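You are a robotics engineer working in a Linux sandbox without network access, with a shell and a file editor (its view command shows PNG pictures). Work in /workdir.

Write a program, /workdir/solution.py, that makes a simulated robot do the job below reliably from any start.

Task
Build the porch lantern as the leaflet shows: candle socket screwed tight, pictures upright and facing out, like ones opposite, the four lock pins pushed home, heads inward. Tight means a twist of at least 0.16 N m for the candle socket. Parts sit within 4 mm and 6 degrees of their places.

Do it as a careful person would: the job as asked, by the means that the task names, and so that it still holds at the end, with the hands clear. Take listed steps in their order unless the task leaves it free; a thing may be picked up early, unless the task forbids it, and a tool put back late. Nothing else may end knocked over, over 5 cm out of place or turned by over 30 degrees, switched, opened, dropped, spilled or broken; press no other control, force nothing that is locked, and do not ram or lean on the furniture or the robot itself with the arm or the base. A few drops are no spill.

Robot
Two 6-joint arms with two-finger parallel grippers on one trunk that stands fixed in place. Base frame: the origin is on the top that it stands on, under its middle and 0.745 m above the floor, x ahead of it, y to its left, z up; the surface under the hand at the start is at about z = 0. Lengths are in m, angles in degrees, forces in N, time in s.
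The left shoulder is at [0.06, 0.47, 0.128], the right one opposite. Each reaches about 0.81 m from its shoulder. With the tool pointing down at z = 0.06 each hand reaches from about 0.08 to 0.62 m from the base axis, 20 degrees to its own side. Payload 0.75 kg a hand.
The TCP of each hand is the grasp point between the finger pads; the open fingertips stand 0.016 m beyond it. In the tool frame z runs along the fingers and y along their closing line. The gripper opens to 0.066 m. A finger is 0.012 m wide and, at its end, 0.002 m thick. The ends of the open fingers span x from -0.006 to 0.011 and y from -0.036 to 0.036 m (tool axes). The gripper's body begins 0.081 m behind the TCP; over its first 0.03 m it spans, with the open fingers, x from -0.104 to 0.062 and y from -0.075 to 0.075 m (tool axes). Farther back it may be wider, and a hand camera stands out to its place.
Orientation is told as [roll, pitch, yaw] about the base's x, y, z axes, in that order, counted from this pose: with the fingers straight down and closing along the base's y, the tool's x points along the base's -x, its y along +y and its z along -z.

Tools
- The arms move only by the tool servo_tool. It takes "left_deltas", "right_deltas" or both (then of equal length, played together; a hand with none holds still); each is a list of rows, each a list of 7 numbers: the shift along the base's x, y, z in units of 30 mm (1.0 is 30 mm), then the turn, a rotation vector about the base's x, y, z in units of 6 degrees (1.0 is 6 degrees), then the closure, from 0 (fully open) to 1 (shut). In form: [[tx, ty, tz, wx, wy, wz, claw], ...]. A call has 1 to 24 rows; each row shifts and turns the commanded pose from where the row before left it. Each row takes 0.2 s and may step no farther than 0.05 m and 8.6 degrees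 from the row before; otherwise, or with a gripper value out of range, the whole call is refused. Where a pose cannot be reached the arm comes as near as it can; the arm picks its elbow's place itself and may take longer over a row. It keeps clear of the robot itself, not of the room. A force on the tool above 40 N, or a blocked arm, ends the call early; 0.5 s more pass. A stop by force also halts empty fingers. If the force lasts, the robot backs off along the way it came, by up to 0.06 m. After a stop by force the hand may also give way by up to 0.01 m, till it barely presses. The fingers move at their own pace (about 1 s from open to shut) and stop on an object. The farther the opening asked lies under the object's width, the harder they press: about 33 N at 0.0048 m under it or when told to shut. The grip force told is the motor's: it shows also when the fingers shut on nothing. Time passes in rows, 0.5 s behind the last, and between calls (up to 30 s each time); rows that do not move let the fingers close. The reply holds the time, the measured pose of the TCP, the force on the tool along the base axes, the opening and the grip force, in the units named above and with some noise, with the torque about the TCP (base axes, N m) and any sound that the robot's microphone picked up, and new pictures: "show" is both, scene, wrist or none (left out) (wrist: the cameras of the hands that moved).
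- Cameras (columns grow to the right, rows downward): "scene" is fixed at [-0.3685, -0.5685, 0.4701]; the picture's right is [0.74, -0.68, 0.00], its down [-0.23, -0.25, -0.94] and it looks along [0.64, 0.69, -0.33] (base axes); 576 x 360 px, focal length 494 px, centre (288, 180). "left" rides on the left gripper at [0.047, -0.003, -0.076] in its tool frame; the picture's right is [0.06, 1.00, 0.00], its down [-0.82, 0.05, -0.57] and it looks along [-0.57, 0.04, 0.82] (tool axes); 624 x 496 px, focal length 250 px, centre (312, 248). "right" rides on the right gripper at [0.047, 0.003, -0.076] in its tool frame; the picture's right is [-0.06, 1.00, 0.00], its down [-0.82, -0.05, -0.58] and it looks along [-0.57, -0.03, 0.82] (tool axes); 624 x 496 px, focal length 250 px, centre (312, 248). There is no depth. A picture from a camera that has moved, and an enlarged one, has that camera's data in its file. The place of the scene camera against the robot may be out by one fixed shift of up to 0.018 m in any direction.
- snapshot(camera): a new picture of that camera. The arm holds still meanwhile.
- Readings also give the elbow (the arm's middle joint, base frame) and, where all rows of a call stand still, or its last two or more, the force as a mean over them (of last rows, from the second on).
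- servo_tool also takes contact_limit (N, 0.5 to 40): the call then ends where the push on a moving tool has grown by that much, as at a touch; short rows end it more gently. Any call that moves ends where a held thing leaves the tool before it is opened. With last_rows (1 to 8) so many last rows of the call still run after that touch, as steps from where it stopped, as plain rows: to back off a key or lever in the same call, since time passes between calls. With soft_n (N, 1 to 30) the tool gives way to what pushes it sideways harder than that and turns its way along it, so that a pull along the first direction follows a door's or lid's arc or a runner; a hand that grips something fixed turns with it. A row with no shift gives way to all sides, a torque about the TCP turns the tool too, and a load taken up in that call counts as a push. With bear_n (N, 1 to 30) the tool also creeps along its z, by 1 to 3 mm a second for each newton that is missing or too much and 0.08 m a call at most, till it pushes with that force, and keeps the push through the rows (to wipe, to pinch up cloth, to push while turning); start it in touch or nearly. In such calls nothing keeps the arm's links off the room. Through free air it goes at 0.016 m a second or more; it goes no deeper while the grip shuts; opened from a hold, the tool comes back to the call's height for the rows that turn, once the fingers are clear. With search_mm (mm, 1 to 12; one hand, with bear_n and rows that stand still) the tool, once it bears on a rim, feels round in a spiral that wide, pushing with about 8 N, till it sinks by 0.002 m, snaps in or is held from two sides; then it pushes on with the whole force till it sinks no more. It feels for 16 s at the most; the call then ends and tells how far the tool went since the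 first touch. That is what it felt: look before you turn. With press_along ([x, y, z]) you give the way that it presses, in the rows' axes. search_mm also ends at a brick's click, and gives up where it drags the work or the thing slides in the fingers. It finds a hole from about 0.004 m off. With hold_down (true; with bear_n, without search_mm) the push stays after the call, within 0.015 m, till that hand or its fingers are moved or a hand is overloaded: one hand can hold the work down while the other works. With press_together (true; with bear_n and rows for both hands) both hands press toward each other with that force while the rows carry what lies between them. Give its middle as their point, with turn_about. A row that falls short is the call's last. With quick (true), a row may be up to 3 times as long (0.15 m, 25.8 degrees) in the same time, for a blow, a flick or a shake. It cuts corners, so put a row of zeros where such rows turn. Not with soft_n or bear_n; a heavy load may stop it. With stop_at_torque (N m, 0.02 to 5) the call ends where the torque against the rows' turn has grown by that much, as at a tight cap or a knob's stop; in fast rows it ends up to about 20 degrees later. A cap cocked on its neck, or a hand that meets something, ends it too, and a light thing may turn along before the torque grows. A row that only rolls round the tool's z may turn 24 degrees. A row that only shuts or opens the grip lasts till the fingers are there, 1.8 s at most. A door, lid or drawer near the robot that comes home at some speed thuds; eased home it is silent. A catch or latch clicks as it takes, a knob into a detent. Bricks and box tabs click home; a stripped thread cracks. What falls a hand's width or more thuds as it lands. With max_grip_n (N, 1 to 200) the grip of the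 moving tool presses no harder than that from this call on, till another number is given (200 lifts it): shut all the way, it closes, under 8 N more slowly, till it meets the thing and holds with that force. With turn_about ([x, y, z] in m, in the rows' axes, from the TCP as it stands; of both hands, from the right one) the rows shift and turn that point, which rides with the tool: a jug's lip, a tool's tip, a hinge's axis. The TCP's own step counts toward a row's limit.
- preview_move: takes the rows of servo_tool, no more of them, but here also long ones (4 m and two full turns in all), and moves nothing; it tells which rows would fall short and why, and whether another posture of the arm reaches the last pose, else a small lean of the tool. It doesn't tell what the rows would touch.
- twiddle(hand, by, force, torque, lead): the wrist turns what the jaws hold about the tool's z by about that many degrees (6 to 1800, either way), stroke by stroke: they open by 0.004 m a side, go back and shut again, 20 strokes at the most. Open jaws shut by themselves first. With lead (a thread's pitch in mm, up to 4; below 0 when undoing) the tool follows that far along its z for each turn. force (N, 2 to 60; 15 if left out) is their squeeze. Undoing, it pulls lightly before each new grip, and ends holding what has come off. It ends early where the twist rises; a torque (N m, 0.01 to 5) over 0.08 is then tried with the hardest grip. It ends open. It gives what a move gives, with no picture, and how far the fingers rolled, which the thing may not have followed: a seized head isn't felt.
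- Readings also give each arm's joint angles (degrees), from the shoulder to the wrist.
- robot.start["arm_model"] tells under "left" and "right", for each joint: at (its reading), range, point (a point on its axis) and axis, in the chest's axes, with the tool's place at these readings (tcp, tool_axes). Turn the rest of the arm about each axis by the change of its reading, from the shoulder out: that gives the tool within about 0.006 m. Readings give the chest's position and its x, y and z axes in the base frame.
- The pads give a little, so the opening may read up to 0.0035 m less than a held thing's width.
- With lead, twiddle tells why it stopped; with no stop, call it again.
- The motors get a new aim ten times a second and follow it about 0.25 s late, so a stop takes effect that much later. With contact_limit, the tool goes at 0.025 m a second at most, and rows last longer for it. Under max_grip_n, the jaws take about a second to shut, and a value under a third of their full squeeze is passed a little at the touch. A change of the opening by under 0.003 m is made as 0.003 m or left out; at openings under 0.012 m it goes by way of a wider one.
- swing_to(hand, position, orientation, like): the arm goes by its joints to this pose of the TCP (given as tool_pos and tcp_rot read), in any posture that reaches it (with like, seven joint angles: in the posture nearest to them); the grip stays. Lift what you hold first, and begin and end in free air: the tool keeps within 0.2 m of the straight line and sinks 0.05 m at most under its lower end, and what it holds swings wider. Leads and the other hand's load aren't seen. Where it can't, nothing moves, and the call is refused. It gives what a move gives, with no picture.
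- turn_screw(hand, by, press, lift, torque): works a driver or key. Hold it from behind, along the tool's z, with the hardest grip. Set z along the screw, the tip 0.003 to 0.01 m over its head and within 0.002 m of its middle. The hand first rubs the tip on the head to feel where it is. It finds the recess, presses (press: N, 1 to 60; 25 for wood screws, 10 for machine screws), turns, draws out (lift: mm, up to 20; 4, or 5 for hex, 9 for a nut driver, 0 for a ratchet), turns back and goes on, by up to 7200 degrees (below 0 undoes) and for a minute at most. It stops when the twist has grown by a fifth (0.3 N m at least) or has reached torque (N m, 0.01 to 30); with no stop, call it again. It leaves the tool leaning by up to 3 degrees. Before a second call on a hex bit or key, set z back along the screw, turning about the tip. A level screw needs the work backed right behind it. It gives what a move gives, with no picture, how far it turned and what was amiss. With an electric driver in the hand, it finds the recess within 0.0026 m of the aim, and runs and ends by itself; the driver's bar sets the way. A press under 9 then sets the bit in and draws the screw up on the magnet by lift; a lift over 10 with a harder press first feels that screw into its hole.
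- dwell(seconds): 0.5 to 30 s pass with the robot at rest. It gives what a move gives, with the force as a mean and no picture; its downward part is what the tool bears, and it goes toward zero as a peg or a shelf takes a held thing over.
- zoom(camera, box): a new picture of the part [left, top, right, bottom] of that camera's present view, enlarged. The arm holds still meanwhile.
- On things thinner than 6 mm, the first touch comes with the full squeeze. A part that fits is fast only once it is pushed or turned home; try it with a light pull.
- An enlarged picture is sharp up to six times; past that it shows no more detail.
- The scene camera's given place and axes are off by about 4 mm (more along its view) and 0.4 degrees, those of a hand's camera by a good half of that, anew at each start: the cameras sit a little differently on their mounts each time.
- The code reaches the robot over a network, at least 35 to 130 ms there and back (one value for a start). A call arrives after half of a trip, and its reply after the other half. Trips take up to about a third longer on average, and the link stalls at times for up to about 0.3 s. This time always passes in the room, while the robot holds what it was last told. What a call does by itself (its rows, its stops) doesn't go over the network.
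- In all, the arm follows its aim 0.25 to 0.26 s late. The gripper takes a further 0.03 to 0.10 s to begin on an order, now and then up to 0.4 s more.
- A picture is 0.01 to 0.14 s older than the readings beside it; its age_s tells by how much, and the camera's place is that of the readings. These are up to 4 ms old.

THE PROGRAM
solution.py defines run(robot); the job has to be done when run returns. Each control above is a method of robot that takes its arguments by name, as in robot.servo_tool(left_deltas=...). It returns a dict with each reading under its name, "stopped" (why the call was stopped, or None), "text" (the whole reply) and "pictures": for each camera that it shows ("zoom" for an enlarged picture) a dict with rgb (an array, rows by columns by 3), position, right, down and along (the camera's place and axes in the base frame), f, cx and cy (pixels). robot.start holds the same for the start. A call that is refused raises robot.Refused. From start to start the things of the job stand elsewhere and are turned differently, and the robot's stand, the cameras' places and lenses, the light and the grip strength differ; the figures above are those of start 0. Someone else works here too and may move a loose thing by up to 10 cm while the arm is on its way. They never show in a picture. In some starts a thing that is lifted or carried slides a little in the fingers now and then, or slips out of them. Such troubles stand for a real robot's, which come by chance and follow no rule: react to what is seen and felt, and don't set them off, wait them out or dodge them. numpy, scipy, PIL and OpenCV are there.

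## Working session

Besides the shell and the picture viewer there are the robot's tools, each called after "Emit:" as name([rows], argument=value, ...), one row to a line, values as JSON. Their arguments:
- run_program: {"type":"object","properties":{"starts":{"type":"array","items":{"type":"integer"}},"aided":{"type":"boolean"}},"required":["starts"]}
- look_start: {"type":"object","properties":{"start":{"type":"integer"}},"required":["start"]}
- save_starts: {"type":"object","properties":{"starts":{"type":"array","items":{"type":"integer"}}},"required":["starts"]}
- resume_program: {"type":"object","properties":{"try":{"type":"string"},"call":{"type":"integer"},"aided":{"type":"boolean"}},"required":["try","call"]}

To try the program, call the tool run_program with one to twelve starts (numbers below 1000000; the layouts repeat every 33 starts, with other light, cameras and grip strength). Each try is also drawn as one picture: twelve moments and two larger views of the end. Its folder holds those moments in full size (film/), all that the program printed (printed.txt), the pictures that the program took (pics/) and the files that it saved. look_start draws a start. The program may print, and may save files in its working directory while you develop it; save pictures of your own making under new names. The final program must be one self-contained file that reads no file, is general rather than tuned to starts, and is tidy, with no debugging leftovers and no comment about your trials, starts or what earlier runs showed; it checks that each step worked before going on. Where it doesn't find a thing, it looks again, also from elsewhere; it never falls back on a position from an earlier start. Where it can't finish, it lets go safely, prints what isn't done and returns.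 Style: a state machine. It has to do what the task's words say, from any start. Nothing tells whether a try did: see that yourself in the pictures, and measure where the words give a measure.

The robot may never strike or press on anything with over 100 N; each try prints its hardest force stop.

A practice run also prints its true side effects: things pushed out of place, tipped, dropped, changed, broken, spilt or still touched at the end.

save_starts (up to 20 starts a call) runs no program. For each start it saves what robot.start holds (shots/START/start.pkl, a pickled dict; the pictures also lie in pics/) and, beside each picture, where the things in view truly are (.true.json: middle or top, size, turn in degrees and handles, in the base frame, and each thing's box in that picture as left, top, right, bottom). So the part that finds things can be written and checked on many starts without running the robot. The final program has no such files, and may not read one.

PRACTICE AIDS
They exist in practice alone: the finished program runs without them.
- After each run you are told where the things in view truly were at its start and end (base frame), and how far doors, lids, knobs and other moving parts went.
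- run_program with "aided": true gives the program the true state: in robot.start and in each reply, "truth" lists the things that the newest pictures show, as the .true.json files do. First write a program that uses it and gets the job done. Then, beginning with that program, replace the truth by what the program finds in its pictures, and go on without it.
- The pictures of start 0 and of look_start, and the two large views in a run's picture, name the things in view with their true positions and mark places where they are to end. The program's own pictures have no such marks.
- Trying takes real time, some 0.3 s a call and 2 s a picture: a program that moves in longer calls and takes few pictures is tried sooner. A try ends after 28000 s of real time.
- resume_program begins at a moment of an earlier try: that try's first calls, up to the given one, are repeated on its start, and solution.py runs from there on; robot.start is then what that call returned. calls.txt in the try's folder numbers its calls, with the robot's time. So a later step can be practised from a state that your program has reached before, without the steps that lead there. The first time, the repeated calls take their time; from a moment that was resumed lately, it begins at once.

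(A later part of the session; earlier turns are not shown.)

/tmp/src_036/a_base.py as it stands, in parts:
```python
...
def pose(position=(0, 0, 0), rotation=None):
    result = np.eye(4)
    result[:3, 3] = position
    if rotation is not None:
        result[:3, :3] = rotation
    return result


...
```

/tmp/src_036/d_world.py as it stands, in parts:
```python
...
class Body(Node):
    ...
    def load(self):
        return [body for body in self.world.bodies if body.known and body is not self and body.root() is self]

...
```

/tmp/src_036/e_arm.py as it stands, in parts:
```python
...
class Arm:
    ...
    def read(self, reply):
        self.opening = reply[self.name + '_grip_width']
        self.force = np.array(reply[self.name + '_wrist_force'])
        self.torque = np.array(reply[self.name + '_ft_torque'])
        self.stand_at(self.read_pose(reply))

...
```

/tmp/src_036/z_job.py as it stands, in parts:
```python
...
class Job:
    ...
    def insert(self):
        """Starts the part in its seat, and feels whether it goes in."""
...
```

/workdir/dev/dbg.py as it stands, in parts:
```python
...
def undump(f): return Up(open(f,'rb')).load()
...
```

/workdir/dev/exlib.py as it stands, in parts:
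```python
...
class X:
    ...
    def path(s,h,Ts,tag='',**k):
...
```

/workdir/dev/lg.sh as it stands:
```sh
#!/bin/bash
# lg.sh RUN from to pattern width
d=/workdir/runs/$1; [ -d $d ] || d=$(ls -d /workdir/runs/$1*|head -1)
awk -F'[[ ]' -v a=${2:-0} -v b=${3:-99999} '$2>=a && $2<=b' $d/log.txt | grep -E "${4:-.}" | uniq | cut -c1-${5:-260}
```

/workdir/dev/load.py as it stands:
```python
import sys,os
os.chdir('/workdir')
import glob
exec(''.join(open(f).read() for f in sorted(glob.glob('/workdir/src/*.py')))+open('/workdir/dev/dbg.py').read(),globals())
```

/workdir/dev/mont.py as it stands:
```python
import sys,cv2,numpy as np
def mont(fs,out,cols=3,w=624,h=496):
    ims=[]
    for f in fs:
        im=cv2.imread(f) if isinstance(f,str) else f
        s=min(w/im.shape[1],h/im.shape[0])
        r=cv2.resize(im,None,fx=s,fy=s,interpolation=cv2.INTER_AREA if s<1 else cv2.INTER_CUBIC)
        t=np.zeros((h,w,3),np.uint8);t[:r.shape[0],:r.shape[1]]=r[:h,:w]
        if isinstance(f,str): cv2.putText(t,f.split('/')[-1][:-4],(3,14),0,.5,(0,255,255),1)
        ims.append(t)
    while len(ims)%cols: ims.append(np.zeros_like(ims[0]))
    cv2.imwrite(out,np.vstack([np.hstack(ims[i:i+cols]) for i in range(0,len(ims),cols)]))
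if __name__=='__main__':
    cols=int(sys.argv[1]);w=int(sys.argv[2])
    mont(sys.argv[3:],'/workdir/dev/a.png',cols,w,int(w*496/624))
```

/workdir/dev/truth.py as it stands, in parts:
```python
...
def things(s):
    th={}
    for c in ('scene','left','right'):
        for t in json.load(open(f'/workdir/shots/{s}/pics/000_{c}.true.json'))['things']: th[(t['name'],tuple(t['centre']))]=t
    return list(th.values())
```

View /workdir/dev/a.png

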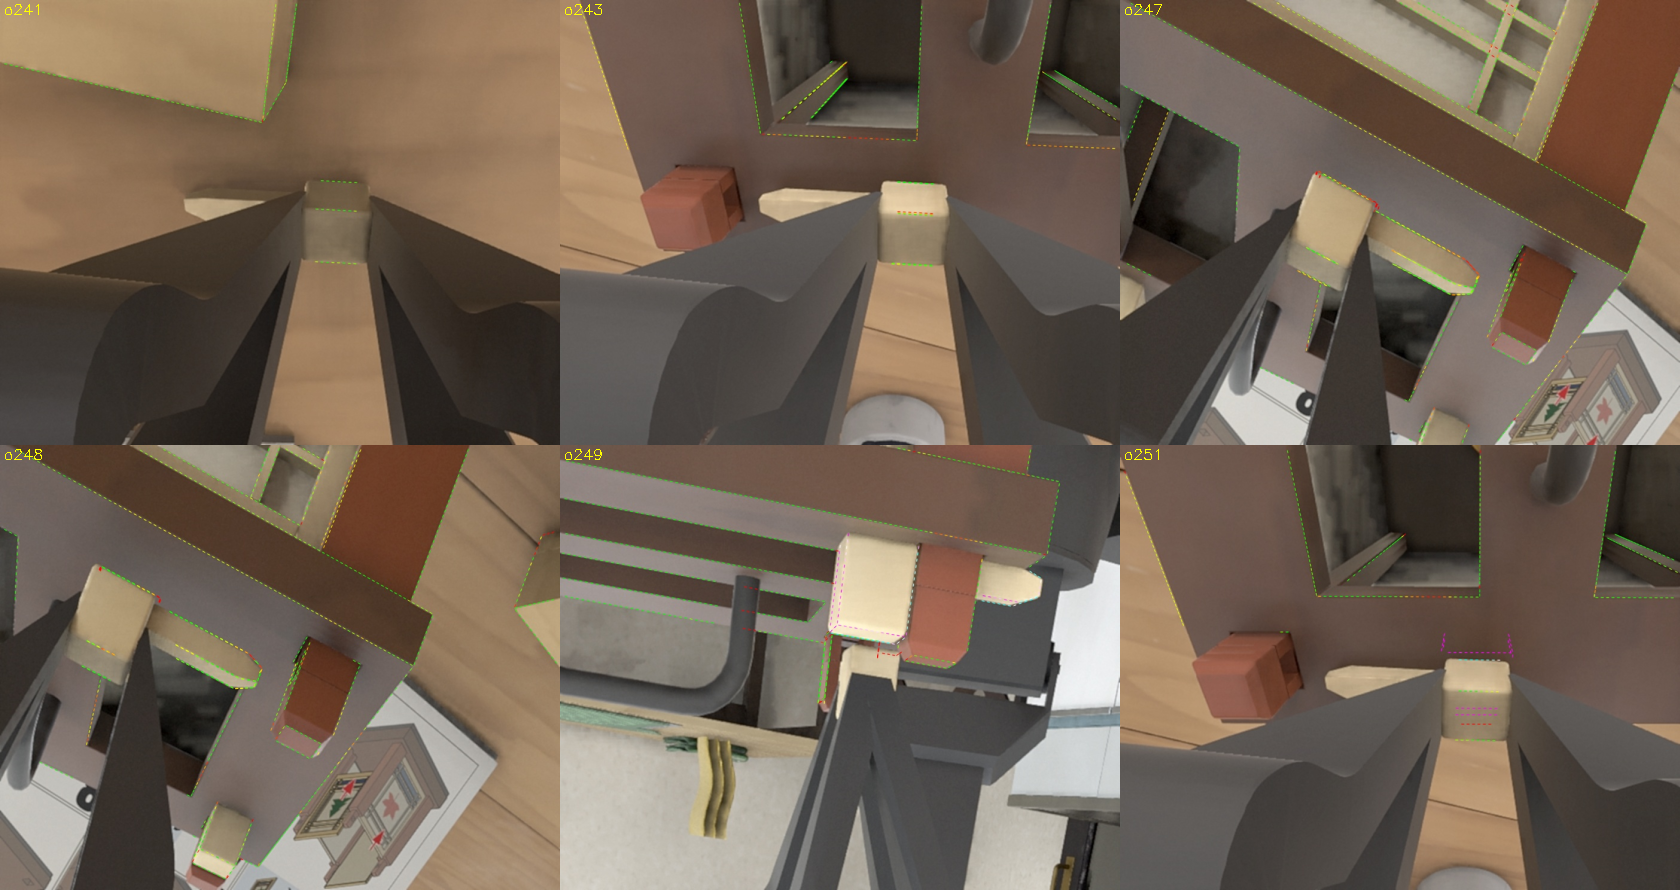

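```bash
cd /workdir; for k in 41 287 321 45 218; do echo "== $k"; grep -n "FAILED" runs/036_start$k/log.txt | grep -v "no grip\|no free" | cut -d: -f1 | while read l; do sed -n "$((l-4)),${l}p" runs/036_start$k/log.txt | cut -d' ' -f1,4- | cut -c1-250; echo; done; done
```

```text
== 41
[168  doubt 0.29 miss [[-0.5, -0.6, 10.6]] inhand [ 0.6 -0.5 -0.1 -0.2 -0.1  0.1]
[168  doubt 0.29 miss [[-0.5, -0.6, 10.6]] inhand [ 0.6 -0.5 -0.1 -0.2 -0.1  0.1]
[178  adv l left 6.7 (lat|left|F) 0.9|16.9|3 0.9|14.1|2 0.6|13.9|3 1.2|12.8|4 1.1|10.8|3 1.1|8.9|4 1.1|7.1|3 0.9|6.8|9 0.9|6.7|11 0.8|6.7|14 rot [-0.1 -0.3 -0.3] w 41.0
[178  doubt 0.33 miss [[-0.7, -0.5, -0.3]] inhand [ 0.6 -0.5 -0.1 -0.2 -0.1  0.1]
[178 FAILED insert the socket did not go in

[201  doubt 0.35 miss [[-0.9, 0.2, 10.4]] inhand [ 0.6 -0.5 -0.1 -0.2 -0.2  0.2]
[201  doubt 0.35 miss [[-0.9, 0.2, 10.4]] inhand [ 0.6 -0.5 -0.1 -0.2 -0.2  0.2]
[210  adv l left 6.8 (lat|left|F) 0.5|15.7|3 0.8|13.9|3 0.8|12.2|3 0.4|10.0|3 1.6|7.8|3 1.5|7.5|3 1.5|6.8|10 1.6|6.8|13 1.6|6.8|14 rot [-0.3 -0.2 -0.3] w 41.0
[210  doubt 0.37 miss [[-0.8, -1.4, -0.2]] inhand [ 0.6 -0.5 -0.1 -0.2 -0.2  0.2]
[210 FAILED insert the socket did not go in

[527  doubt 0.22 miss [[1.1, -0.5, 10.6]] inhand [ 1.8  0.6  0.   0.1 -0.1 -0. ]
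[527  doubt 0.22 miss [[1.1, -0.5, 10.6]] inhand [ 1.8  0.6  0.   0.1 -0.1 -0. ]
[540  adv l left 6.5 (lat|left|F) 1.9|9.7|5 1.1|6.8|10 1.2|6.6|10 1.4|6.7|8 1.3|6.7|11 1.2|6.6|12 1.3|6.6|11 1.1|6.5|13 0.4|6.6|2 0.7|6.6|7 0.7|6.5|7 0.4|6.5|7 0.2|6.5|10 rot [-0.4 -0.4  0.1] w 21.1
[540  doubt 0.38 miss [[0.1, 0.2, -0.5]] inhand [ 1.8  0.6  0.   0.1 -0.1 -0. ]
[540 FAILED insert the post did not go in

== 287
[136  mv l 31  at [489.3  83.6  78.4] miss [-0.3  1.5 -7.2] [ 0.3  0.5 -0.2] F [-10.4, 12.4, -0.5] Mz 0.08 w 25.9 eq [0.1, 0.3, 0.8, -0.1, -0.6, 0.1] sag [-0.1, 0.4, 0.6, 0.0, -0.1, -0.2]
[137  mv l 1  at [490.4  82.7  83.8] miss [ 0.8  0.5 -1.8] [0.1 0.2 0.2] F [-8.0, 9.9, -3.1] Mz -0.09 w 25.9 eq [0.1, 0.3, -0.3, -0.0, 0.2, 0.0] sag [-0.1, 0.6, 0.4, 0.0, -0.1, -0.2]
[138 o055 left z3.3 pin0 114 0.00 s0.0 BAD 0.0
[139 o056 left z1.7 base 43 0.88 s1.7 1.2|pin0 61 0.00 s0.0 BAD 0.0
[139 FAILED approach the pin is not where it was

[660  doubt 0.25 miss [[-0.6, -1.1, 9.7]] inhand [ 0.1  2.1 -1.  -0.  -0.2  0.3]
[660  doubt 0.25 miss [[-0.6, -1.1, 9.7]] inhand [ 0.1  2.1 -1.  -0.  -0.2  0.3]
[672  adv l left 6.8 (lat|left|F) 0.8|16.6|1 0.9|16.3|4 0.8|14.4|5 0.6|13.1|4 1.4|9.1|-1 1.2|8.5|3 1.1|7.5|4 1.3|7.0|11 1.8|7.0|13 2.2|6.8|16 2.9|6.7|17 3.8|6.8|19 rot [-0.8 -0.8  0.2] w 21.1
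[672  doubt 0.34 miss [[3.7, -1.1, -0.2]] inhand [ 0.1  2.1 -1.  -0.  -0.2  0.3]
[672 FAILED insert the post did not go in

== 321
[733  doubt 0.21 miss [[0.6, -1.4, 10.2]] inhand [-1.2 -1.   0.6 -0.  -0.   0.8]
[733  doubt 0.21 miss [[0.6, -1.4, 10.2]] inhand [-1.2 -1.   0.6 -0.  -0.   0.8]
[745  adv l left 6.5 (lat|left|F) 1.5|16.0|2 0.4|14.6|5 0.5|12.2|4 1.4|10.1|4 0.7|9.3|3 0.9|8.4|5 1.4|6.7|6 2.1|6.9|6 1.7|6.6|14 1.8|6.6|14 1.8|6.7|16 1.4|6.5|18 rot [-0.7 -0.3 -0.3] w 21.3
[745  doubt 0.30 miss [[-0.1, -1.4, -0.5]] inhand [-1.2 -1.   0.6 -0.  -0.   0.8]
[745 FAILED insert the post did not go in

[1066 o180 left z2.4 Gbase 1494 0.86 s2.5 1.1|Gpanelholder 271 0.76 s1.6 1.5|base 66 0.86 s0.7 0.5|panel0 34 0.00 s0.0 BAD 0.0|panelholder 90 0.78 s1.1 0.2|post0 23 0.99 s0.0 0.0|post1 328 0.94 s1.5 0.4|post2 79 0.70 s1.3 0.3|post3 281 0.92 s1.3 0.3|
[1069  mv l 29  at [242.8 233.4 283.2] miss [-2.2  2.8  2.9] [-0.4 -0.6 -0.1] F [5.2, -3.6, 6.2] Mz -0.17 w 66.0 eq [0.3, -1.0, 0.3, -0.3, 0.2, 0.5] sag [0.2, 0.8, 0.5, 0.1, 0.2, 0.1]
[1070 o181 left z2.9 Gbase 1708 0.81 s1.1 0.5|Gpanelholder 322 0.51 s1.2 0.9|base 57 0.81 s0.3 0.3|panel0 54 0.00 s0.0 BAD 0.0|panelholder 68 0.64 s1.5 0.9|post0 249 0.85 s0.6 0.2|post1 143 0.85 s0.4 0.1|post2 332 0.87 s0.6 0.1|post3 94 0.85 s1.0 0.3
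[1070 SEATED panel0 [-0. -0.  0. -0. -0. -0.] dd 0.60 fast False base [346.2  63.7] 85.1
[1070 FAILED verify the panel is not where it was left

== 45
[324 o066 left z1.4 Gbase 381 0.76 s0.9 0.3|Gpostholder 82 0.68 s0.7 0.3|base 159 0.77 s0.8 0.3|socket 225 0.82 s1.5 0.6|post0 32 0.69 s0.6 0.2|postholder 50 0.69 s0.7 0.2|candle 35 0.61 s0.4 0.1|pin3 10 0.30 s1.2 BAD 0.5
[324 == grasp real 793 cpu 55
[330  adv l left 21.4 (lat|left|F) 0.8|25.1|-0 0.1|22.4|2 0.1|22.4|-0 0.8|22.4|-1 1.0|21.9|3 0.9|21.4|4 rot [-0.6 -0.7  0.2] w 55.8
[339  adv l left 0.2 (lat|left|F) 2.1|25.8|3 1.7|21.2|4 0.6|17.8|3 0.3|16.5|4 1.0|11.4|2 0.6|10.5|1 0.2|9.3|6 0.6|4.1|7 0.4|0.2|6 rot [ 0.1  0.3 -0.1] w 55.8
[339 FAILED grasp the fingers did not get round the socket

== 218
[1444 o269 left z3.3 pin3 151 0.78 s0.9 0.4|postholder 92 0.53 s0.9 0.2|postholder 93 0.62 s0.5 0.4|postholder 92 0.65 s0.3 0.4 JUMP
[1446  mv l 4  at [282.  267.2  48.9] miss [ 0.8  0.9 -0.3] [-0.2 -0.   0.1] F [0.5, -1.6, 5.8] Mz 0.05 w 27.6 eq [0.3, -0.0, 0.1, -0.2, -0.3, 0.4] sag [-0.0, 0.3, 0.4, 0.0, 0.1, 0.0]
[1447 o270 left z2.5 pin3 148 0.00 s0.1 BAD 0.0|postholder 67 0.61 s0.6 0.2
[1448 o271 left z1.4 pin3 79 0.00 s0.0 BAD 0.0|postholder 74 0.68 s0.7 0.2
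[1448 FAILED approach the pin is not where it was
```

```bash
cd /workdir; grep "^\[[0-9]* p[0-9]* [0-9]*s\] base " runs/036_start287/log.txt | head -3 | sed 's/.*panel3/ /' | cut -c1-300;  dev/lg.sh 036_start321 1040 1100 "adv|grip|o1|==|SEAT" 170 | cut -d' ' -f1,4- | head -36; python dev/mont.py 3 560 runs/036_start321/o17[789].jpg runs/036_start321/o18[012].jpg
```

```text
  [261 -53  77] 54; pin0 [529 100   8] 24; pin1 [ 356 -142    8] 54; pin2 [323 506   8] 58; pin3 [273 359   8] -43
  [261 -53  77] 54; pin0 [498  19   8] 45; pin1 [ 356 -142    8] 54; pin2 [323 506   8] 58; pin3 [273 358   8] -43
  [297 116 104] -77; pin0 [310  58 195] -166; pin1 [ 357 -141    8] 54; pin2 [427  86 194] -77; pin3 [399 202 195] 12
[1048  adv l left 0.2 (lat|left|F) 2.4|70.8|5 1.1|69.3|4 1.7|63.7|4 1.0|59.7|3 0.8|54.6|4 2.0|48.3|3 1.9|43.8|3 1.4|41.3|4 2.2|34.5|3 1.8|30.8|4 2.2|26.3|2 1.
[1049 o177 left z1.9 Gbase 609 0.86 s4.0 0.9|Gbase 607 0.87 s1.1 0.9 JUMP|post1 22 0.96 s0.5 0.1|post2 200 0.85 s0.5 0.1|panel0 75 0.71 s0.7 0.1|panel0 76 0.9
[1049 == release real 2684 cpu 184
[1051  grip l 13.0 -> 12.9 0.0 shift [-0.1 -0.3  0.3]
[1057  adv l left -0.5 (lat|left|F) 1.0|22.9|0 3.0|19.1|2 4.2|14.3|4 2.2|9.7|4 2.0|3.1|4 2.7|-0.5|4 rot [-0.2  0.1  0.1] w 12.9
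[1057 == verify real 2695 cpu 184
[1058 o178 left z2.5 Gbase 645 0.90 s1.3 0.5|base 12 0.99 s0.2 0.2|post1 93 0.89 s0.6 0.3|post2 226 0.89 s1.0 0.8|post3 262 0.94 s0.8 0.2|candle 39 0.87 s0.4 
[1059 o179 scene z4.8 Gbase 586 0.78 s1.5 0.1|base 68 0.94 s0.9 0.1|panel0 160 0.60 s1.8 19.8|post0 70 0.84 s0.9 0.2|post1 110 0.83 s0.7 0.2|post3 70 0.93 s0.
[1060  grip l 66.0 -> 66.0 0.1 shift [-1.   0.7  0.3]
[1066 o180 left z2.4 Gbase 1494 0.86 s2.5 1.1|Gpanelholder 271 0.76 s1.6 1.5|base 66 0.86 s0.7 0.5|panel0 34 0.00 s0.0 BAD 0.0|panelholder 90 0.78 s1.1 0.2|po
[1070 o181 left z2.9 Gbase 1708 0.81 s1.1 0.5|Gpanelholder 322 0.51 s1.2 0.9|base 57 0.81 s0.3 0.3|panel0 54 0.00 s0.0 BAD 0.0|panelholder 68 0.64 s1.5 0.9|po
[1070 SEATED panel0 [-0. -0.  0. -0. -0. -0.] dd 0.60 fast False base [346.2  63.7] 85.1
[1070 == recover real 2737 cpu 191
[1072 == choose real 2740 cpu 191
[1072 == seek real 2740 cpu 191
[1079 == choose real 2785 cpu 199
[1079 == seek real 2785 cpu 199
[1083 o183 left z2.1 Gbase 1156 0.79 s1.5 1.0|Gpanelholder 183 0.71 s0.6 0.2|base 24 0.90 s0.6 0.7|panelholder 82 0.66 s0.7 0.6|post1 213 0.91 s1.2 0.5|post2 
[1087 o184 left z2.1 Gbase 1255 0.89 s1.4 0.5|Gpanelholder 290 0.76 s2.2 0.9|panel0 56 0.99 s0.3 0.4|panelholder 109 0.72 s1.4 1.4|post1 348 0.93 s1.1 0.3|pos
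[1087 == choose real 2833 cpu 204
[1087 PLAN 4.5 panel2 right grip79 lean-48 [-25.   0. 137.] -> [287.  69.  34.] short32 15s
[1087 == approach real 2883 cpu 219
[1087 MOVE panel2 right grip79 lean-48 [-25.   0. 137.] -> [287.  69.  34.] short32
[1091  grip r 19.0 -> 18.6 0.1 shift [ 0.2  0.1 -0.4]
[1096 o185 right z1.4 Gpanelholder 270 0.76 s2.4 0.9|panel2 168 0.76 s1.3 0.7|panelholder 47 0.78 s2.5 0.6|panel1 53 0.81 s0.7 0.2
[1096 == grasp real 2927 cpu 220
```

View /workdir/dev/a.png

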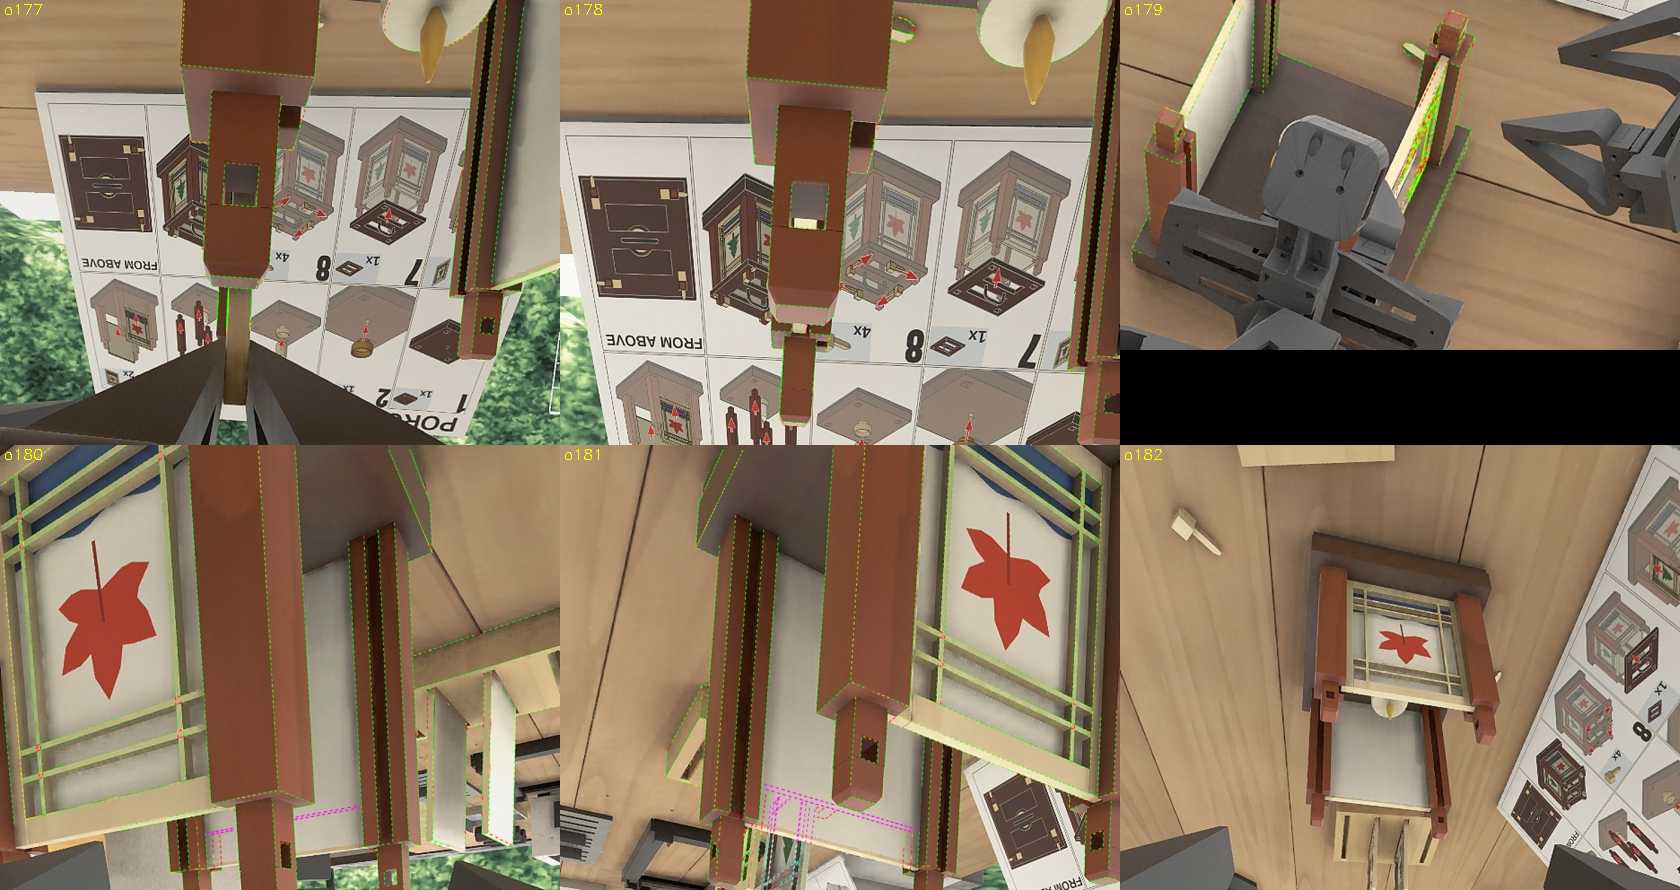

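```bash
cd /workdir; cat dev/truth.py; python - <<'E'
import sys,numpy as np
sys.path.insert(0,'dev')
from truth import things
for k in range(33):
    T=things(k);P=[t for t in T if t['name']=='lock pin']
    d=[(t['name'][-6:],np.round(t['centre'][:2],3).tolist(),round(t['yaw']),round(float(np.hypot(t['centre'][0]-.06,t['centre'][1]-.47)),3)) for t in T if np.hypot(t['centre'][0]-.06,t['centre'][1]-.47)<.215]
    print(k,len(P),d,end=' | ' if not d else '\n')
E
grep -B1 "right hand out of reach.*meet the robot" runs/*/log.txt | cut -c1-200 | head -8; python - <<'E'
exec(open('/workdir/dev/load.py').read())
job,_,_=undump('runs/036_start253/s0182_recover.pkl');print(job.socket.last_place, job.base.pose()[:3,3])
E
cat dev/exlib.py | head -50
```

```text
import json,numpy as np
def things(s):
    th={}
    for c in ('scene','left','right'):
        for t in json.load(open(f'/workdir/shots/{s}/pics/000_{c}.true.json'))['things']: th[(t['name'],tuple(t['centre']))]=t
    return list(th.values())
0 3 [] | 1 4 [('ck pin', [0.203, 0.315], 103, 0.211), ('ck pin', [0.193, 0.42], 95, 0.142)]
2 4 [('ck pin', [0.203, 0.435], -24, 0.147)]
3 3 [] | 4 4 [('ck pin', [0.184, 0.527], 65, 0.136), ('ck pin', [0.274, 0.472], -35, 0.214)]
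5 3 [] | 6 4 [('ck pin', [0.206, 0.318], 70, 0.211)]
7 4 [('ck pin', [0.242, 0.521], 160, 0.189), ('ck pin', [0.195, 0.423], -13, 0.143)]
8 3 [('ck pin', [0.258, 0.401], -10, 0.21)]
9 4 [('ck pin', [0.211, 0.399], -168, 0.167)]
10 4 [('ck pin', [0.148, 0.277], 80, 0.212)]
11 3 [] | 12 4 [('ck pin', [0.172, 0.315], -90, 0.191)]
13 4 [('ck pin', [0.095, 0.271], -169, 0.202)]
14 4 [(' frame', [0.26, 0.456], -165, 0.2)]
15 4 [('ck pin', [0.134, 0.289], -9, 0.196), ('ck pin', [0.239, 0.39], -152, 0.196)]
16 3 [] | 17 4 [] | 18 4 [] | 19 4 [('ck pin', [0.168, 0.574], 41, 0.15), ('ck pin', [0.157, 0.33], 57, 0.17), ('ck pin', [0.246, 0.524], -126, 0.194)]
20 4 [] | 21 3 [] | 22 3 [('ck pin', [0.065, 0.348], -43, 0.122)]
23 4 [] | 24 4 [('ck pin', [0.264, 0.417], -156, 0.211)]
25 4 [('ck pin', [0.26, 0.508], 85, 0.204), ('ck pin', [0.063, 0.285], 7, 0.185)]
26 4 [('ck pin', [0.21, 0.436], -2, 0.154), ('ck pin', [0.071, 0.294], 73, 0.176)]
27 3 [('ck pin', [0.237, 0.396], 117, 0.192), ('ck pin', [0.064, 0.344], -5, 0.126), ('ck pin', [0.181, 0.555], -144, 0.148)]
28 3 [('ck pin', [0.182, 0.472], 8, 0.122)]
29 4 [('ck pin', [0.156, 0.386], 95, 0.128)]
30 4 [('ck pin', [0.208, 0.387], 106, 0.17)]
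31 4 [('ck pin', [0.012, 0.326], -99, 0.152)]
32 4 [('ck pin', [0.213, 0.477], -60, 0.153)]
runs/034_start4/log.txt-[1395 p236 2056s]  doubt 0.50 miss [[8.9, -0.5, 4.5]] inhand [ 0.3 -0.8  1.  -1.1  0.5  0.5]
runs/034_start4/log.txt:[1397 p236 2060s] ["right hand out of reach, approached as far as the arm can: row 4 (row 4: the arm would meet the robot's body; short by 0.005 m and 4.0 degrees)"]
--
runs/034_start6/log.txt-[141 p48 258s] == carry real 367 cpu 34
runs/034_start6/log.txt:[146 p48 281s] ["right hand out of reach, approached as far as the arm can: row 15 (row 15: the arm would meet the robot's body; short by 0.015 m and 2.0 degrees)"]
--
runs/034_start6/log.txt-[755 p126 1159s]  doubt 2.60 miss [[3.3, 2.8, 46.5], [7.6, 3.7, 46.3]] inhand [-2.1  2.6 -0.7  1.2  0.3  1.1]
runs/034_start6/log.txt:[757 p126 1167s] ["right hand out of reach, approached as far as the arm can: row 2 (row 2: the arm would meet the robot's body; short by 0.014 m and 0.0 degrees)"]
[0.34 0.06 0.18] [ 0.34  0.07 -0.  ]
import pickle
np.set_printoptions(precision=4,suppress=True,linewidth=200)
def unit(v): v=np.asarray(v,float); return v/np.linalg.norm(v)
def aim(direction,spin=0.0,ref=None):
    z=unit(direction)
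    x=np.array(ref,float) if ref is not None else np.array([0,0,-1.])
    x=unit(x-z*(x@z)); return np.array([x,np.cross(z,x),z]).T@rz(np.radians(spin))
def dirv(az,tilt):
    a,t=np.radians([az,tilt]); return np.array([np.cos(a)*np.sin(t),np.sin(a)*np.sin(t),-np.cos(t)])
def tool(az,tilt,spin=0.0):
    return rz(np.radians(az))@ry(-np.radians(tilt))@DOWN@rz(np.radians(spin))
class X:
    def __init__(s,robot):
        s.r=robot;s.last=robot.start;s.cmd={h:read_pose(robot.start,h) for h in SIDE};s.claw={'left':0.,'right':0.};s.log=[]
    def call(s,name,tag='',**k):
        r=getattr(s.r,name)(**k)
        if 'left_tool_pos' in r: s.last=r
        s.log.append(dict(name=name,tag=tag,args=k,reply={a:b for a,b in r.items() if a!='pictures'},last={a:b for a,b in s.last.items() if a not in('pictures','arm_model')},cmd={h:c.copy() for h,c in s.cmd.items()},pics={c:{a:b for a,b in p.items() if a!='rgb'} for c,p in r['pictures'].items()}))
        if r['stopped']: print('STOP',tag,r['stopped'])
        return r
    def path(s,h,Ts,tag='',**k):
        rows=[]
        for T in Ts:
            c=s.cmd[h];rows.append([*((T[:3,3]-c[:3,3])/.03),*(rv(T[:3,:3]@c[:3,:3].T)/np.radians(6)),s.claw[h]]);s.cmd[h]=T
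        rows=[[float(v) for v in r] for r in rows]
        for i in range(0,len(rows),24):
            r=s.call('servo_tool',tag,**{h+'_deltas':rows[i:i+24]},**k)
            if r['stopped']: s.cmd[h]=read_pose(r,h);break
        return r
    def ok(s,h,T):
        q=ik(h,T); return q is not None and (q>LO+.02).all() and (q<HI-.02).all() and q[2]>.35
    def goto(s,h,T,tag='',**k):
        if not s.ok(h,T): print('unreachable',tag,h,T[:3,3],ik(h,T)); return None
        a,b=ik(h,s.cmd[h]),ik(h,T)
        for n in range(1,200):
            Ts=[fk(h,a+(b-a)*i/n) for i in range(n+1)]
            if all(np.linalg.norm(u[:3,3]-v[:3,3])<.04 and np.linalg.norm(rv(u[:3,:3].T@v[:3,:3]))<.14 for u,v in zip(Ts,Ts[1:])): break
        return s.path(h,Ts[1:]+[Ts[-1]]*2,tag,**k)
    def line(s,h,T,step=.02,tag='',still=1,**k):
        c=s.cmd[h];d=T[:3,3]-c[:3,3];w=rv(T[:3,:3]@c[:3,:3].T)
        n=max(1,int(np.ceil(max(np.linalg.norm(d)/step,np.linalg.norm(w)/.12))))
        return s.path(h,[pose(ex(w*i/n)@c[:3,:3],c[:3,3]+d*i/n) for i in range(1,n+1)]+[T]*still,tag,**k)
    def grip(s,h,claw,**k):
        s.claw[h]=claw; return s.path(h,[s.cmd[h]]*2,'grip',**k)
    def snap(s,h,tag=''): return s.call('snapshot',tag,camera=h)
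    def zoom(s,h,u,v,z,tag=''):
        W,H=(576,360) if h=='scene' else (624,496);w,hh=W/z,H/z
        l=float(np.clip(u-w/2,0,W-w));t=float(np.clip(v-hh/2,0,H-hh))
        return s.call('zoom',tag,camera=h,box=[l,t,l+w,t+hh])
    def save(s): pickle.dump(s.log,open('log.pkl','wb'))
```

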